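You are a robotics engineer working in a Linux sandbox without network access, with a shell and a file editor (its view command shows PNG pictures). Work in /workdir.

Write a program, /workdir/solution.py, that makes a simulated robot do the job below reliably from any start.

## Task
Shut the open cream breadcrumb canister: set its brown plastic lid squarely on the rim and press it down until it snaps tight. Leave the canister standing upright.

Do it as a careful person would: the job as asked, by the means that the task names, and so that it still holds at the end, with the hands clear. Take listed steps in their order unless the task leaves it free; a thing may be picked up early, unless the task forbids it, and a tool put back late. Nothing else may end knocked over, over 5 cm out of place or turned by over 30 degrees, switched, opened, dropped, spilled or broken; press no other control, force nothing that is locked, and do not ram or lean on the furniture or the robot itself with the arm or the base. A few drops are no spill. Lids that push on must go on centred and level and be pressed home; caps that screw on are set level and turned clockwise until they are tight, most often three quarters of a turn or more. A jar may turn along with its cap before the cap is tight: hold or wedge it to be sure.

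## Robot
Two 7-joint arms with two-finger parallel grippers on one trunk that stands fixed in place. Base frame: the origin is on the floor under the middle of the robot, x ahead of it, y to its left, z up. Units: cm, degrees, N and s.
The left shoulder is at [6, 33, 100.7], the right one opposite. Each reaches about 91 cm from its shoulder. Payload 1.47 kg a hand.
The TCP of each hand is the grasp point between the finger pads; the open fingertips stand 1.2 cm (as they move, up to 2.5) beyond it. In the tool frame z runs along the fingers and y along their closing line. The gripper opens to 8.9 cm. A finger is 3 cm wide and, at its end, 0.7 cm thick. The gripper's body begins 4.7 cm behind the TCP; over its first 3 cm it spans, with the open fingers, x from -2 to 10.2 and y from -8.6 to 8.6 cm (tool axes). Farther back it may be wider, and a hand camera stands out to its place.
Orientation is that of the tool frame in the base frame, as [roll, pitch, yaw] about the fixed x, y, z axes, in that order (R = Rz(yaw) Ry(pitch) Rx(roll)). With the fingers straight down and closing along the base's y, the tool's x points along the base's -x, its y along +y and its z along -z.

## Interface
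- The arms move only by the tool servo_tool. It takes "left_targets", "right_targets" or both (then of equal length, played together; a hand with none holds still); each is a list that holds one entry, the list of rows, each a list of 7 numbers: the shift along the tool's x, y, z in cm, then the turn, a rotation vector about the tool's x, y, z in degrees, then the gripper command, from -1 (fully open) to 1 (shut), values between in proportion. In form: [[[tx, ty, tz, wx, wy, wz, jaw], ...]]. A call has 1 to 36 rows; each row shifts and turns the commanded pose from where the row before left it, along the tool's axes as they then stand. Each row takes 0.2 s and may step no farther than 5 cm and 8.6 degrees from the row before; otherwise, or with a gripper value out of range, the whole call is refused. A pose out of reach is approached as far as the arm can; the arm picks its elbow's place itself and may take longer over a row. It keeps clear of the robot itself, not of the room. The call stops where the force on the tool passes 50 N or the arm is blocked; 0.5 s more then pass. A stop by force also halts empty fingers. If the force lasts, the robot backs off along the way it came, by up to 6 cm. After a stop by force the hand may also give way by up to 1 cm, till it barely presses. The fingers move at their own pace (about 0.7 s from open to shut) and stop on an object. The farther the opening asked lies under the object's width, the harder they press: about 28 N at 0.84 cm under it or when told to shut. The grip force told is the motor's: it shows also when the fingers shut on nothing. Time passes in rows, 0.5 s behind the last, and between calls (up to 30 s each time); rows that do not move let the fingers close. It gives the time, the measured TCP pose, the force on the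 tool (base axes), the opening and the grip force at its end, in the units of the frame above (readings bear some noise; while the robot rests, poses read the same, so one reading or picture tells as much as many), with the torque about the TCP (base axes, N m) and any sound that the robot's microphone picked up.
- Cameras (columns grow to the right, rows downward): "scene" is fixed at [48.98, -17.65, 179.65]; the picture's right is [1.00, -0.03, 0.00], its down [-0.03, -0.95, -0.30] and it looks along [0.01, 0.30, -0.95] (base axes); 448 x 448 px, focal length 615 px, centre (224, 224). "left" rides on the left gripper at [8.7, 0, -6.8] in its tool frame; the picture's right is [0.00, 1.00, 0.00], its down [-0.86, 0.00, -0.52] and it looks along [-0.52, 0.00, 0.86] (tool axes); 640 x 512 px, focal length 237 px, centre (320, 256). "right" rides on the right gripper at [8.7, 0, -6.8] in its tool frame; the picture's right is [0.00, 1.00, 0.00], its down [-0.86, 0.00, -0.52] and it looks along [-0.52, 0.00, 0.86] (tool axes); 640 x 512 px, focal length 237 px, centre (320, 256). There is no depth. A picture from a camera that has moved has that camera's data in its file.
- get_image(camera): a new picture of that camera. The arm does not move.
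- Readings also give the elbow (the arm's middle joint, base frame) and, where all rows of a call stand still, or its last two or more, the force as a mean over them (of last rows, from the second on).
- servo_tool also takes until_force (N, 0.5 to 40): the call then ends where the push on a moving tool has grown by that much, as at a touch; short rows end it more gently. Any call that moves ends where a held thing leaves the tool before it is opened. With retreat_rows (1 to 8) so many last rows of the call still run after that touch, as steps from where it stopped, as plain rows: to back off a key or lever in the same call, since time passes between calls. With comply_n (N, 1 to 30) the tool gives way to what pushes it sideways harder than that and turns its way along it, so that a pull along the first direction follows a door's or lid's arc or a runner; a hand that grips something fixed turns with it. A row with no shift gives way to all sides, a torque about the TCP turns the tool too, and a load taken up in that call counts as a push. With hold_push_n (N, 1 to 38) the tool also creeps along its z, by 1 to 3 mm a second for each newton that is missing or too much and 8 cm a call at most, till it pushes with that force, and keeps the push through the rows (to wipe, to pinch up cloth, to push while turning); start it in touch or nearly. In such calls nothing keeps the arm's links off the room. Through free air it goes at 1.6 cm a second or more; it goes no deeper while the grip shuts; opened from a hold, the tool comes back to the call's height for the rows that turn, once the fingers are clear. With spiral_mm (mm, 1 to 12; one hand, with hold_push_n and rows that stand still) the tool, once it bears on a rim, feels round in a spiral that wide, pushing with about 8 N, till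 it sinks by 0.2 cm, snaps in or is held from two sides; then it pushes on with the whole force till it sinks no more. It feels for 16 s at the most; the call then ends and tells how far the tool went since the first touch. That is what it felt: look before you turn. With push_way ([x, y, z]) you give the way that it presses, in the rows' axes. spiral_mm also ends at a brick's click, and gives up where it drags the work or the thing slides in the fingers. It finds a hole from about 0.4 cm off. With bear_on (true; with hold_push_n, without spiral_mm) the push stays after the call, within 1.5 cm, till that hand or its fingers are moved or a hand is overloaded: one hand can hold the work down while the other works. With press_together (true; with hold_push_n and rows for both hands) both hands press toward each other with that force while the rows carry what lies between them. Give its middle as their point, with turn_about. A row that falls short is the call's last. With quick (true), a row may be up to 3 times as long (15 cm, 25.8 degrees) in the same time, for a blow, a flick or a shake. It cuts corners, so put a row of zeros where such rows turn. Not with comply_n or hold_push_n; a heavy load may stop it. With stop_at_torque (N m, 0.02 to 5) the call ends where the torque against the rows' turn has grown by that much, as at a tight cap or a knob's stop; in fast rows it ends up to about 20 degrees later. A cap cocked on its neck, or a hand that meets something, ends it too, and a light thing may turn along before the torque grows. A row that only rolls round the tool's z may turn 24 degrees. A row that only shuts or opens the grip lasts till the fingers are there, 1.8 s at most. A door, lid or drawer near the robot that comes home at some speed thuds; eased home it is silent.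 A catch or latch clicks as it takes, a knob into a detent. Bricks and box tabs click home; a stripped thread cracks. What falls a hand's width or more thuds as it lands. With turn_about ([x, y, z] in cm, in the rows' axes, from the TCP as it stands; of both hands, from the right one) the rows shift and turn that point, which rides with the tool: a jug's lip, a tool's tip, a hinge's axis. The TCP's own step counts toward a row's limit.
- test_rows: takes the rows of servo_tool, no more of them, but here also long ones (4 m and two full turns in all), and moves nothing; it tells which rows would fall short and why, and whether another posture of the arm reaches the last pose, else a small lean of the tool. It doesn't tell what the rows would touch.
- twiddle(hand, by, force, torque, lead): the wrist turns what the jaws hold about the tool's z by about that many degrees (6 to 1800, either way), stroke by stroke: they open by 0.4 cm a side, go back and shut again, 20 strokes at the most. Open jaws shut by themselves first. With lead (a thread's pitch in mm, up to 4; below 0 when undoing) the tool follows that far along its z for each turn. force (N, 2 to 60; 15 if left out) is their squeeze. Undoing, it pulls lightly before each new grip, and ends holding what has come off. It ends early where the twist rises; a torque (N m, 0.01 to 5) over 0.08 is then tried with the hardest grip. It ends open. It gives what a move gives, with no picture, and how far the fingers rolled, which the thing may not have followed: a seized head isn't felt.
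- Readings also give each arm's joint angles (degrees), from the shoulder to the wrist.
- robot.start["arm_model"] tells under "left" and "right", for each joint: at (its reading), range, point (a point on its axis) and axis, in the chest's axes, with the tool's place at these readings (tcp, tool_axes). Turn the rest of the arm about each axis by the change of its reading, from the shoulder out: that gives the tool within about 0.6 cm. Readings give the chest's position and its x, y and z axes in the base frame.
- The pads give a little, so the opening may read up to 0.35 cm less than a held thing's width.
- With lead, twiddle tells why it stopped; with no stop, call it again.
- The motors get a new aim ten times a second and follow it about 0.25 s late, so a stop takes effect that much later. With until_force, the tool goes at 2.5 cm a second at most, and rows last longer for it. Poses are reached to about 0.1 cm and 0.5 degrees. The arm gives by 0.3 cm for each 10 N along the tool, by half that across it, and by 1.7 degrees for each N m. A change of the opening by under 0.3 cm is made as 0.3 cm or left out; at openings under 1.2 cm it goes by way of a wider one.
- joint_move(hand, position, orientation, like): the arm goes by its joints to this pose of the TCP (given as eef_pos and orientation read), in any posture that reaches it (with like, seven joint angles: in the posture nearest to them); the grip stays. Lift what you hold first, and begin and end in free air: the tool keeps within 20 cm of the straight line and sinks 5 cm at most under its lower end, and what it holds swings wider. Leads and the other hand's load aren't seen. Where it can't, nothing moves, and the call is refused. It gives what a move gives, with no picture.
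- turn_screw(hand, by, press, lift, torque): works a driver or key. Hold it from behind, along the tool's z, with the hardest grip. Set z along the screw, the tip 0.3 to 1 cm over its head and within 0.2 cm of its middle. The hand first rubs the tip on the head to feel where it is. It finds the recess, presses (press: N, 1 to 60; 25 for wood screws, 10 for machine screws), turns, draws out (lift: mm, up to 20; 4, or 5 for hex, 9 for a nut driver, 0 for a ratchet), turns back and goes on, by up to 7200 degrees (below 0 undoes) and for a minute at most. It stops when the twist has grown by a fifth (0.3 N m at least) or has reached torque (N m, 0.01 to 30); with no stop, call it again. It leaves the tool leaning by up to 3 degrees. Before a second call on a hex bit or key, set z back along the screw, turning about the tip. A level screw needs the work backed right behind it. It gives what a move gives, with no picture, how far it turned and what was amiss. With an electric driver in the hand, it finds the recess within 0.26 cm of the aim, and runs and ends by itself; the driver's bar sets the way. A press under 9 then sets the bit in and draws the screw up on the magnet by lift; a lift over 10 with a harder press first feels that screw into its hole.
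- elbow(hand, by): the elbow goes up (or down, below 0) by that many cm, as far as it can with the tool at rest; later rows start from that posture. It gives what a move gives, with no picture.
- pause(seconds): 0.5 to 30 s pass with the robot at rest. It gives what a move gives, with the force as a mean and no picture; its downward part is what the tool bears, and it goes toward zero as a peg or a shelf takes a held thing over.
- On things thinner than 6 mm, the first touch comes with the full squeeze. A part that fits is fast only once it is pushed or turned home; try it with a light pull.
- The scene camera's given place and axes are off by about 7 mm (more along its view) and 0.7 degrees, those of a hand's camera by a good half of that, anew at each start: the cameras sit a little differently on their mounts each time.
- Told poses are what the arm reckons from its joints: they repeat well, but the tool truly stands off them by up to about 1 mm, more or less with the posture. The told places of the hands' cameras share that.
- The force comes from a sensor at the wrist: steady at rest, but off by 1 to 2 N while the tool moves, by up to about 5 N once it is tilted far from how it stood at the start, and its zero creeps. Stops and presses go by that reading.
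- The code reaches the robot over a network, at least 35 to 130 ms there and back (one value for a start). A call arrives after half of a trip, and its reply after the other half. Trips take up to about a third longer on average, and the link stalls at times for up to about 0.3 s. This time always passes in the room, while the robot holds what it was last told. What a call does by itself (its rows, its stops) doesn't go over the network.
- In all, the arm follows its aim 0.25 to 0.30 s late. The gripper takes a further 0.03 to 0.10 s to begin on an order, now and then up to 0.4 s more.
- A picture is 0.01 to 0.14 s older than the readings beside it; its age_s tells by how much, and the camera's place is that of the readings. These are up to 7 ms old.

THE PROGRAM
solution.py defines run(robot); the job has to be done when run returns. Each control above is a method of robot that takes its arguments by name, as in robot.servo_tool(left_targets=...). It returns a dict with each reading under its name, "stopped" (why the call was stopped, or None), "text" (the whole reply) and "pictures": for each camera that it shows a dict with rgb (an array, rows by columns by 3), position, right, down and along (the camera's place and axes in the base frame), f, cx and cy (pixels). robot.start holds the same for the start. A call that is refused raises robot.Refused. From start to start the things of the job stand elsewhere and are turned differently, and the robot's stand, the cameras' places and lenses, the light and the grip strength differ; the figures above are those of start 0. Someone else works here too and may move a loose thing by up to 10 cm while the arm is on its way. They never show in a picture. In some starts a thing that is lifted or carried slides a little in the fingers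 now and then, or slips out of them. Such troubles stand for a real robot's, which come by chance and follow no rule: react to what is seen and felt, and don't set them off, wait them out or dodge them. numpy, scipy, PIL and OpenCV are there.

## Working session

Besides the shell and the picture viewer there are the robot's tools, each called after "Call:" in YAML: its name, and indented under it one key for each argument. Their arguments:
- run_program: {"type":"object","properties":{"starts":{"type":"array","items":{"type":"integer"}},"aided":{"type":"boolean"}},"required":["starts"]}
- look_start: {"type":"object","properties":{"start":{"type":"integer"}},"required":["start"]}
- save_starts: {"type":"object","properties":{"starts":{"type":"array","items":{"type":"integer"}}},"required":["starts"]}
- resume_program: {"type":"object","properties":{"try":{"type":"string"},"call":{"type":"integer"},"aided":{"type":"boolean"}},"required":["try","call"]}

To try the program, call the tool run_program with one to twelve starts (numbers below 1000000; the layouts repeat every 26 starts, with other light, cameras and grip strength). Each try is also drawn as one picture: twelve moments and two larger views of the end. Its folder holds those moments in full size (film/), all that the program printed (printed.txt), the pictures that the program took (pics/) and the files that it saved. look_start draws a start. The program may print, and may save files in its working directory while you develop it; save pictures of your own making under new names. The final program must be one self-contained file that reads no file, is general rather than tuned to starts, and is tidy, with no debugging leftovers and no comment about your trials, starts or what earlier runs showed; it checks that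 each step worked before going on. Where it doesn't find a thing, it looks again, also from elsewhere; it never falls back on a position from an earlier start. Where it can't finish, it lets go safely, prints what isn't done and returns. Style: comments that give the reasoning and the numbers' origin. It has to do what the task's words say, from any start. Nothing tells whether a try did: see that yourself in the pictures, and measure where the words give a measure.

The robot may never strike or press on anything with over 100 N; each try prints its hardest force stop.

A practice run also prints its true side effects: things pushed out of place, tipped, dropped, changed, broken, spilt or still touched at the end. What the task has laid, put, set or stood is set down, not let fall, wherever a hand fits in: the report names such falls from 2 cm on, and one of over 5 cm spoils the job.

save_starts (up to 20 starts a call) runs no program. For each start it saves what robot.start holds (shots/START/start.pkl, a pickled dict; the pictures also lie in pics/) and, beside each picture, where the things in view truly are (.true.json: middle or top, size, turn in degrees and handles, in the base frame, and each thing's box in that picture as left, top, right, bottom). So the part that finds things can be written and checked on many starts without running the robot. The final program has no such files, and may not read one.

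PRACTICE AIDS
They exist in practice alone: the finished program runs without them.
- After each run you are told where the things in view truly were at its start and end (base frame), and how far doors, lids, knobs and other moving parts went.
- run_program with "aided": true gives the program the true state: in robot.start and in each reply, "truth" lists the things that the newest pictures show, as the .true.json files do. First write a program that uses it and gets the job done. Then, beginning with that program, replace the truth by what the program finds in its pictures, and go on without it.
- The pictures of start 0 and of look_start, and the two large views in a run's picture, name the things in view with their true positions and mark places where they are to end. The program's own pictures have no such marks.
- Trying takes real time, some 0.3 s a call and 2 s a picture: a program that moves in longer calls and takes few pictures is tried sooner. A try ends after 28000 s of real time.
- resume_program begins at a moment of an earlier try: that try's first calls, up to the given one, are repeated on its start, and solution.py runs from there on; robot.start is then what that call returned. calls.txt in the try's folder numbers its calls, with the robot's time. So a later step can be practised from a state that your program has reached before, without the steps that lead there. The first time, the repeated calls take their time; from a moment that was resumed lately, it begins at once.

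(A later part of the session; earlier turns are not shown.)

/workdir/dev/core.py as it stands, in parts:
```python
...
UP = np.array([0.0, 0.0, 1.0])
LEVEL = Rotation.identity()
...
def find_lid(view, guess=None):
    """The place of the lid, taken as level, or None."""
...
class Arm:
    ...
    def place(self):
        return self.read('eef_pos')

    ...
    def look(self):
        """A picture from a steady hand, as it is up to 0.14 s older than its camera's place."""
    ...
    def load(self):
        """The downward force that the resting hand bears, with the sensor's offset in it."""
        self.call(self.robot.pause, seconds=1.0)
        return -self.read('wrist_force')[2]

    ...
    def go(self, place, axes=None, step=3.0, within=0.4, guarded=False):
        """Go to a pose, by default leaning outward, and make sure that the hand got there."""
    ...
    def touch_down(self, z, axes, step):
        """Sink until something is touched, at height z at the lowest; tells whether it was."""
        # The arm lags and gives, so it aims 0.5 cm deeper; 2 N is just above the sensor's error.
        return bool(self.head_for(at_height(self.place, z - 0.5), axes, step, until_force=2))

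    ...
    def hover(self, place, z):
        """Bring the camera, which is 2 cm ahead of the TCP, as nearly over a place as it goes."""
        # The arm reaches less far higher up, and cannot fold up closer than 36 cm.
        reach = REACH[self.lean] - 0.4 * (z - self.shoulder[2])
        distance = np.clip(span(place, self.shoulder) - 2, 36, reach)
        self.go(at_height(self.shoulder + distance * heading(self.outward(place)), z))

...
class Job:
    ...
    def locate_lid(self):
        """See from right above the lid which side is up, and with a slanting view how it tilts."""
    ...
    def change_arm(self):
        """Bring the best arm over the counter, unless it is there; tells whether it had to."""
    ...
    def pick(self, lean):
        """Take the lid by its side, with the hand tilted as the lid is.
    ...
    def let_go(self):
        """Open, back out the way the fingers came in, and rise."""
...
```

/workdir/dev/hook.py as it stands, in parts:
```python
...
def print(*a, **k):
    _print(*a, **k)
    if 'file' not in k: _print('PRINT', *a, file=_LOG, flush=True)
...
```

View /workdir/dev/ends.png

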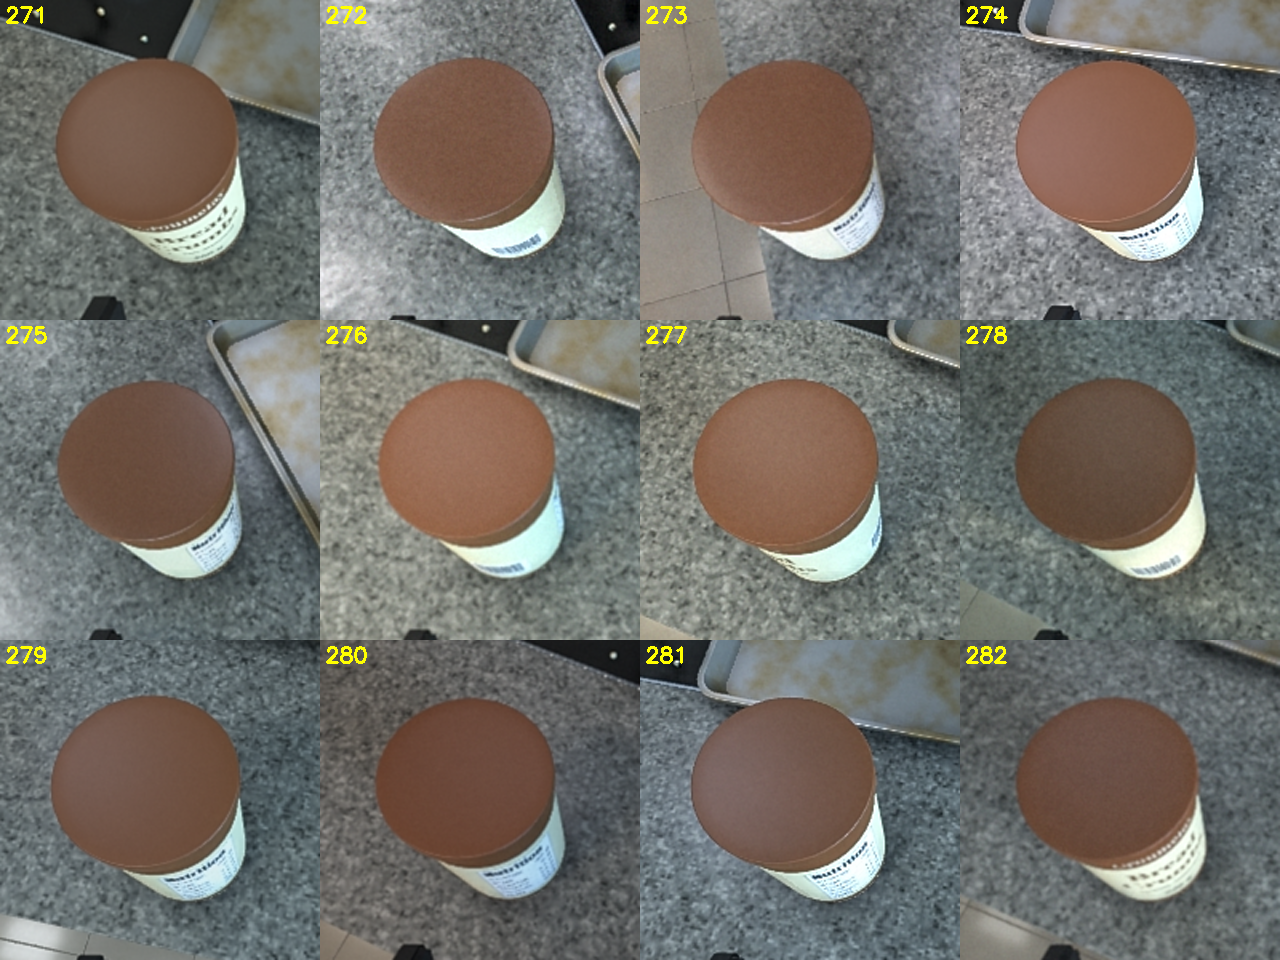

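View /workdir/runs/054_start276/film.png

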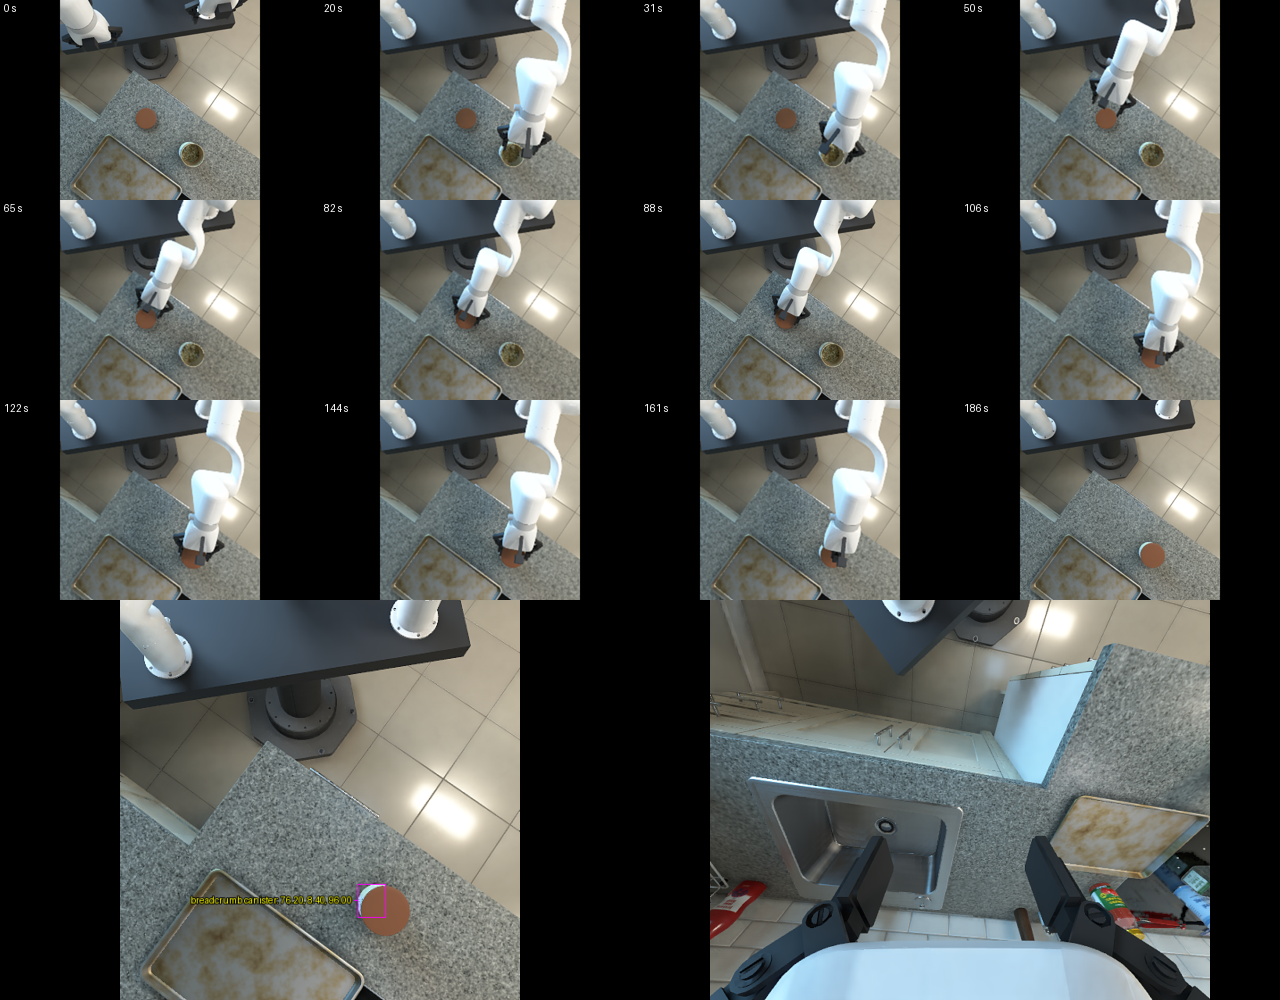

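```bash
cd /workdir && cat > dev/x20.py <<'E'
# resume from the end of a try: is the lid fast?
def _run(robot):
    J = Job(robot)
    J.rim = np.array([69.3, -5.3, 102.0]); J.lid = np.array([69.3, -5.3, 102.4]); J.home = np.array([55.9, -10.6, 90.9])
    for A in J.arms: A.leaning = True
    J.change_arm(); A = J.arm
    robot.get_image(camera=A.side); print('truth', _T)
    J.locate_lid(); J.lid[2] = 102.3
    bias = None
    v = A.look()
    A.hover(J.lid, 110); l = find_lid(A.look()); A.mount = np.zeros(6)
    A.mount[2] = (l[2] - 102.3)
    J.locate_lid(); J.tilt = LEVEL; print('lid', J.lid)
    free = A.load(); J.pick(45)
    A.go(A.place + 1.0 * UP, A.axes, step=0.1)
    print('load', A.load() - free); robot.get_image(camera=A.side); robot.get_image(camera='scene'); print('lifted truth', _T)
    A.touch_down(A.place[2] - 0.7, A.axes, 0.05); J.let_go()
E
cat dev/core.py dev/hook.py dev/x20.py > solution.py; tail -3 runs/054_start275/calls.txt
```

```text
149 197.8 s servo_tool
150 200.0 s servo_tool
151 202.3 s joint_move
```

Call:
resume_program:
  try: "054_start275"
  call: 151
  aided: true

```text
start 275: the program ran to its end; ended at 265 s after 52 calls; force stops 0; side effects: none; picture: runs/055_start275/film.png
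truly, at the start (base frame, cm): breadcrumb canister middle [69.3, -5.4, 96.0], turned 112.0 degrees; breadcrumb canister lid middle [55.9, -10.6, 90.4], turned -135.0 degrees
truly, at the end (base frame, cm): breadcrumb canister middle [69.5, -5.4, 96.0], turned 111.0 degrees; breadcrumb canister lid middle [69.5, -5.4, 102.0], turned -150.0 degrees; baking tray middle [82.4, -23.0, 90.9], turned -135.0 degrees; top right drawer unit drawer middle [64.3, -14.7, 78.1], slid to 0.0 (shut 0.0, open 47.5)
truly, parts that move: top right drawer unit drawer slides from 0 (shut) to 475 (open) mm: 0 at the start, 0 to 0 on the way, 0 at the end; second right drawer unit drawer slides from 0 (shut) to 475 (open) mm: 0 at the start, 0 to 0 on the way, 0 at the end; third right drawer unit drawer slides from 0 (shut) to 475 (open) mm: 0 at the start, 0 to 0 on the way, 0 at the end
truth {'rim': array([ 69.3,  -5.3, 102. ,   0. ]), 'lid': array([ 69.3,  -5.3, 102.5,   0. ])}
lid [ 69.17  -5.69 102.25]
load 1.4999999999999998
lifted truth {'rim': array([ 69.5,  -5.4, 103. ,   1. ]), 'lid': array([ 69.5,  -5.5, 103.4,   1. ])}
```

```bash
cd /workdir && cp dev/core_v6.py solution.py && cmp solution.py runs/054_start275/solution.py && echo same
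```

```text
same
```

Call:
run_program:
  starts: [283,284,285,1001,2002,3003,4004,5005,6006,7007,8123,9350]

```text
start 283: the program ran to its end; ended at 148 s after 105 calls; force stops 0; side effects: none; picture: runs/056_start283/film.png
truly, at the start (base frame, cm): breadcrumb canister middle [55.4, 17.3, 96.0], turned 25.0 degrees; breadcrumb canister lid middle [45.3, -7.1, 90.4], turned -135.0 degrees
truly, at the end (base frame, cm): breadcrumb canister middle [55.5, 17.2, 96.0], turned 25.0 degrees; breadcrumb canister lid middle [55.5, 17.2, 101.9], turned -108.0 degrees
truly, parts that move: top right drawer unit drawer slides from 0 (shut) to 475 (open) mm: 0 at the start, 0 to 0 on the way, 0 at the end
Done: the lid is snapped tight and the canister stands upright.

start 284: the program ran to its end; ended at 137 s after 98 calls; force stops 0; side effects: none; picture: runs/056_start284/film.png
truly, at the start (base frame, cm): breadcrumb canister middle [57.7, 10.1, 96.0], turned 85.0 degrees; breadcrumb canister lid middle [52.3, -7.1, 90.4], turned -135.0 degrees
truly, at the end (base frame, cm): breadcrumb canister middle [57.7, 10.0, 96.0], turned 85.0 degrees; breadcrumb canister lid middle [57.7, 10.0, 101.9], turned -117.0 degrees
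truly, parts that move: top right drawer unit drawer slides from 0 (shut) to 475 (open) mm: 0 at the start, 0 to 0 on the way, 0 at the end; second right drawer unit drawer slides from 0 (shut) to 475 (open) mm: 0 at the start, 0 to 0 on the way, 0 at the end; third right drawer unit drawer slides from 0 (shut) to 475 (open) mm: 0 at the start, 0 to 0 on the way, 0 at the end
Done: the lid is snapped tight and the canister stands upright.

start 285: the program ran to its end; ended at 208 s after 152 calls; force stops 0; side effects: none; picture: runs/056_start285/film.png
truly, at the start (base frame, cm): breadcrumb canister middle [74.2, 20.9, 96.0], turned 48.0 degrees; breadcrumb canister lid middle [52.3, 0.0, 90.4], turned -135.0 degrees
truly, at the end (base frame, cm): breadcrumb canister middle [74.3, 20.9, 96.0], turned 49.0 degrees
truly, parts that move: top right drawer unit drawer slides from 0 (shut) to 475 (open) mm: 0 at the start, 0 to 0 on the way, 0 at the end; second right drawer unit drawer slides from 0 (shut) to 475 (open) mm: 0 at the start, 0 to 0 on the way, 0 at the end; third right drawer unit drawer slides from 0 (shut) to 475 (open) mm: 0 at the start, 0 to 0 on the way, 0 at the end
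Starting over, as the lid has slipped out of the fingers.
Done: the lid is snapped tight and the canister stands upright.

start 1001: the program ran to its end; ended at 136 s after 102 calls; force stops 0; side effects: none; picture: runs/056_start1001/film.png
truly, at the start (base frame, cm): breadcrumb canister middle [59.0, 3.5, 96.0], turned 125.0 degrees; breadcrumb canister lid middle [55.9, -10.6, 90.4], turned -135.0 degrees
truly, at the end (base frame, cm): breadcrumb canister middle [59.0, 3.6, 96.0], turned 125.0 degrees
truly, parts that move: top right drawer unit drawer slides from 0 (shut) to 475 (open) mm: 0 at the start, 0 to 0 on the way, 0 at the end; second right drawer unit drawer slides from 0 (shut) to 475 (open) mm: 0 at the start, 0 to 0 on the way, 0 at the end; third right drawer unit drawer slides from 0 (shut) to 475 (open) mm: 0 at the start, 0 to 0 on the way, 0 at the end
Done: the lid is snapped tight and the canister stands upright.

start 2002: the program ran to its end; ended at 140 s after 96 calls; force stops 0; side effects: none; picture: runs/056_start2002/film.png
truly, at the start (base frame, cm): breadcrumb canister middle [67.5, 14.9, 96.0], turned 174.0 degrees; breadcrumb canister lid middle [55.9, -10.6, 90.4], turned -135.0 degrees
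truly, at the end (base frame, cm): breadcrumb canister middle [67.5, 14.9, 96.0], turned 174.0 degrees
truly, parts that move: top right drawer unit drawer slides from 0 (shut) to 475 (open) mm: 0 at the start, 0 to 0 on the way, 0 at the end; second right drawer unit drawer slides from 0 (shut) to 475 (open) mm: 0 at the start, 0 to 0 on the way, 0 at the end; third right drawer unit drawer slides from 0 (shut) to 475 (open) mm: 0 at the start, 0 to 0 on the way, 0 at the end
Done: the lid is snapped tight and the canister stands upright.

start 3003: the program ran to its end; ended at 206 s after 151 calls; force stops 0; side effects: none; picture: runs/056_start3003/film.png
truly, at the start (base frame, cm): breadcrumb canister middle [59.0, 3.5, 96.0], turned 125.0 degrees; breadcrumb canister lid middle [55.9, -10.6, 90.4], turned -135.0 degrees
truly, at the end (base frame, cm): breadcrumb canister middle [59.0, 3.6, 96.0], turned 125.0 degrees
truly, parts that move: top right drawer unit drawer slides from 0 (shut) to 475 (open) mm: 0 at the start, 0 to 0 on the way, 0 at the end; second right drawer unit drawer slides from 0 (shut) to 475 (open) mm: 0 at the start, 0 to 0 on the way, 0 at the end; third right drawer unit drawer slides from 0 (shut) to 475 (open) mm: 0 at the start, 0 to 0 on the way, 0 at the end
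Starting over, as the lid has slipped out of the fingers.
Done: the lid is snapped tight and the canister stands upright.

start 4004: the program ran to its end; ended at 142 s after 106 calls; force stops 0; side effects: none; picture: runs/056_start4004/film.png
truly, at the start (base frame, cm): breadcrumb canister middle [67.5, 14.9, 96.0], turned 174.0 degrees; breadcrumb canister lid middle [55.9, -10.6, 90.4], turned -135.0 degrees
truly, at the end (base frame, cm): breadcrumb canister middle [67.5, 14.8, 96.0], turned 174.0 degrees
truly, parts that move: top right drawer unit drawer slides from 0 (shut) to 475 (open) mm: 0 at the start, 0 to 0 on the way, 0 at the end; second right drawer unit drawer slides from 0 (shut) to 475 (open) mm: 0 at the start, 0 to 0 on the way, 0 at the end; third right drawer unit drawer slides from 0 (shut) to 475 (open) mm: 0 at the start, 0 to 0 on the way, 0 at the end
Done: the lid is snapped tight and the canister stands upright.

start 5005: the program ran to its end; ended at 148 s after 107 calls; force stops 0; side effects: none; picture: runs/056_start5005/film.png
truly, at the start (base frame, cm): breadcrumb canister middle [59.0, 3.5, 96.0], turned 125.0 degrees; breadcrumb canister lid middle [55.9, -10.6, 90.4], turned -135.0 degrees
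truly, at the end (base frame, cm): breadcrumb canister middle [59.0, 3.6, 96.0], turned 125.0 degrees
truly, parts that move: top right drawer unit drawer slides from 0 (shut) to 475 (open) mm: 0 at the start, 0 to 0 on the way, 0 at the end; second right drawer unit drawer slides from 0 (shut) to 475 (open) mm: 0 at the start, 0 to 0 on the way, 0 at the end; third right drawer unit drawer slides from 0 (shut) to 475 (open) mm: 0 at the start, 0 to 0 on the way, 0 at the end
Done: the lid is snapped tight and the canister stands upright.

start 6006: the program ran to its end; ended at 146 s after 108 calls; force stops 0; side effects: none; picture: runs/056_start6006/film.png
truly, at the start (base frame, cm): breadcrumb canister middle [67.5, 14.9, 96.0], turned 174.0 degrees; breadcrumb canister lid middle [55.9, -10.6, 90.4], turned -135.0 degrees
truly, at the end (base frame, cm): breadcrumb canister middle [67.4, 14.9, 96.0], turned 175.0 degrees
truly, parts that move: top right drawer unit drawer slides from 0 (shut) to 475 (open) mm: 0 at the start, 0 to 0 on the way, 0 at the end; second right drawer unit drawer slides from 0 (shut) to 475 (open) mm: 0 at the start, 0 to 0 on the way, 0 at the end; third right drawer unit drawer slides from 0 (shut) to 475 (open) mm: 0 at the start, 0 to 0 on the way, 0 at the end
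Done: the lid is snapped tight and the canister stands upright.

start 7007: the program ran to its end; ended at 200 s after 151 calls; force stops 0; side effects: none; picture: runs/056_start7007/film.png
truly, at the start (base frame, cm): breadcrumb canister middle [59.0, 3.5, 96.0], turned 125.0 degrees; breadcrumb canister lid middle [55.9, -10.6, 90.4], turned -135.0 degrees
truly, at the end (base frame, cm): breadcrumb canister middle [59.0, 3.6, 96.0], turned 125.0 degrees
truly, parts that move: top right drawer unit drawer slides from 0 (shut) to 475 (open) mm: 0 at the start, 0 to 0 on the way, 0 at the end; second right drawer unit drawer slides from 0 (shut) to 475 (open) mm: 0 at the start, 0 to 0 on the way, 0 at the end; third right drawer unit drawer slides from 0 (shut) to 475 (open) mm: 0 at the start, 0 to 0 on the way, 0 at the end
Starting over, as the lid has slipped out of the fingers.
Done: the lid is snapped tight and the canister stands upright.

start 8123: the program ran to its end; ended at 210 s after 153 calls; force stops 0; side effects: none; picture: runs/056_start8123/film.png
truly, at the start (base frame, cm): breadcrumb canister middle [51.2, 54.8, 96.0], turned -46.0 degrees; breadcrumb canister lid middle [47.0, 32.0, 90.4], turned -90.0 degrees
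truly, at the end (base frame, cm): breadcrumb canister middle [51.3, 54.8, 96.0], turned -46.0 degrees; breadcrumb canister lid middle [51.3, 54.8, 101.9], turned -70.0 degrees
truly, parts that move: top right drawer unit drawer slides from 0 (shut) to 475 (open) mm: 0 at the start, 0 to 0 on the way, 0 at the end; second right drawer unit drawer slides from 0 (shut) to 475 (open) mm: 0 at the start, 0 to 0 on the way, 0 at the end; third right drawer unit drawer slides from 0 (shut) to 475 (open) mm: 0 at the start, 0 to 0 on the way, 0 at the end
Starting over, as the lid has slipped out of the fingers.
Done: the lid is snapped tight and the canister stands upright.

start 9350: the program ran to its end; ended at 148 s after 100 calls; force stops 0; side effects: none; picture: runs/056_start9350/film.png
truly, at the start (base frame, cm): breadcrumb canister middle [76.2, 8.4, 96.0], turned 123.0 degrees; breadcrumb canister lid middle [59.4, -7.1, 90.4], turned -135.0 degrees
truly, at the end (base frame, cm): breadcrumb canister middle [76.2, 8.4, 96.0], turned 123.0 degrees
truly, parts that move: top right drawer unit drawer slides from 0 (shut) to 475 (open) mm: 0 at the start, 0 to 0 on the way, 0 at the end; second right drawer unit drawer slides from 0 (shut) to 475 (open) mm: 0 at the start, 0 to 0 on the way, 0 at the end; third right drawer unit drawer slides from 0 (shut) to 475 (open) mm: 0 at the start, 0 to 0 on the way, 0 at the end
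Done: the lid is snapped tight and the canister stands upright.
```

```bash
cd /workdir && python dev/endcheck.py runs/056_start*; grep -l slipped runs/05[346]_start*/printed.txt | wc -l; grep -l slipped runs/047_start*/printed.txt; cmp solution.py runs/056_start283/solution.py && echo final-is-tested; awk 'length>100' solution.py | wc -l; grep -n "print(" solution.py
```

```text
056_start1001 z 102.38 tilt 2.1 | z 102.27 tilt 2.3 | sank 0.11
056_start2002 z 102.26 tilt 0.6 | z 102.13 tilt 1.0 | sank 0.12
056_start283 z 102.64 tilt 1.5 | z 102.52 tilt 1.9 | sank 0.12
056_start284 z 101.88 tilt 0.3 | z 101.73 tilt 0.6 | sank 0.14
056_start285 z 102.37 tilt 2.6 | z 102.24 tilt 2.1 | sank 0.13
056_start3003 z 102.40 tilt 2.5 | z 102.26 tilt 0.8 | sank 0.13
056_start4004 z 102.37 tilt 1.0 | z 102.23 tilt 0.6 | sank 0.14
056_start5005 z 102.97 tilt 1.4 | z 102.86 tilt 1.5 | sank 0.11
056_start6006 z 101.53 tilt 1.2 | z 101.40 tilt 0.9 | sank 0.14
056_start7007 z 102.72 tilt 0.2 | z 102.60 tilt 0.5 | sank 0.13
056_start8123 z 102.22 tilt 1.1 | z 102.11 tilt 1.1 | sank 0.11
056_start9350 z 102.40 tilt 1.6 | z 102.28 tilt 2.5 | sank 0.12
8
runs/047_start13/printed.txt
runs/047_start22/printed.txt
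final-is-tested
0
1214:                print(f'Starting over, as {setback}.')
1223:        print('Done: the lid is snapped tight and the canister stands upright.')
1225:        print(f'Not done: the canister is not shut, as {reason}.')
1231:        print(f'The hand could not be drawn back, as {reason}.')
```

View /workdir/dev/ends.png

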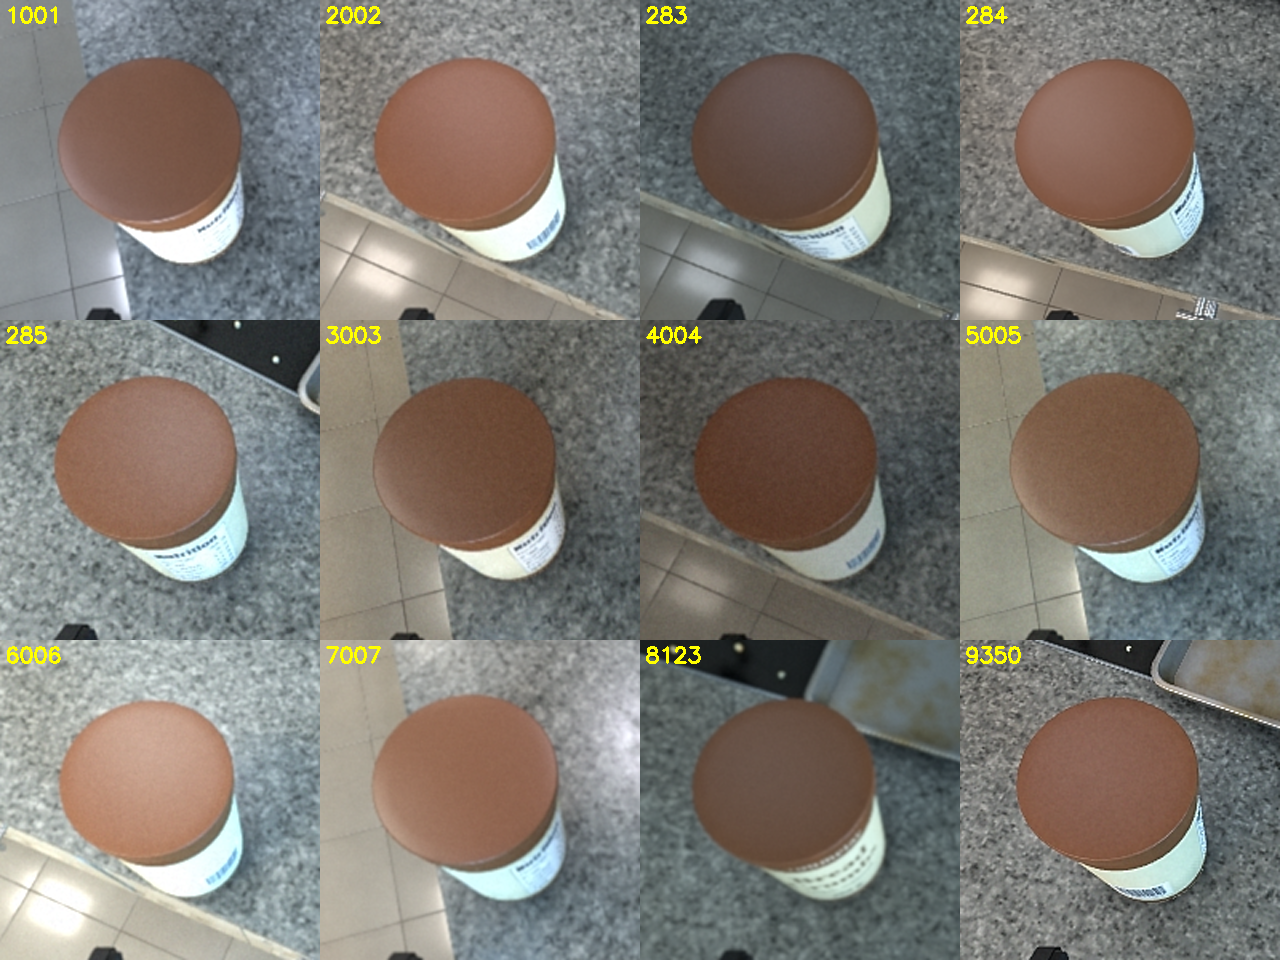

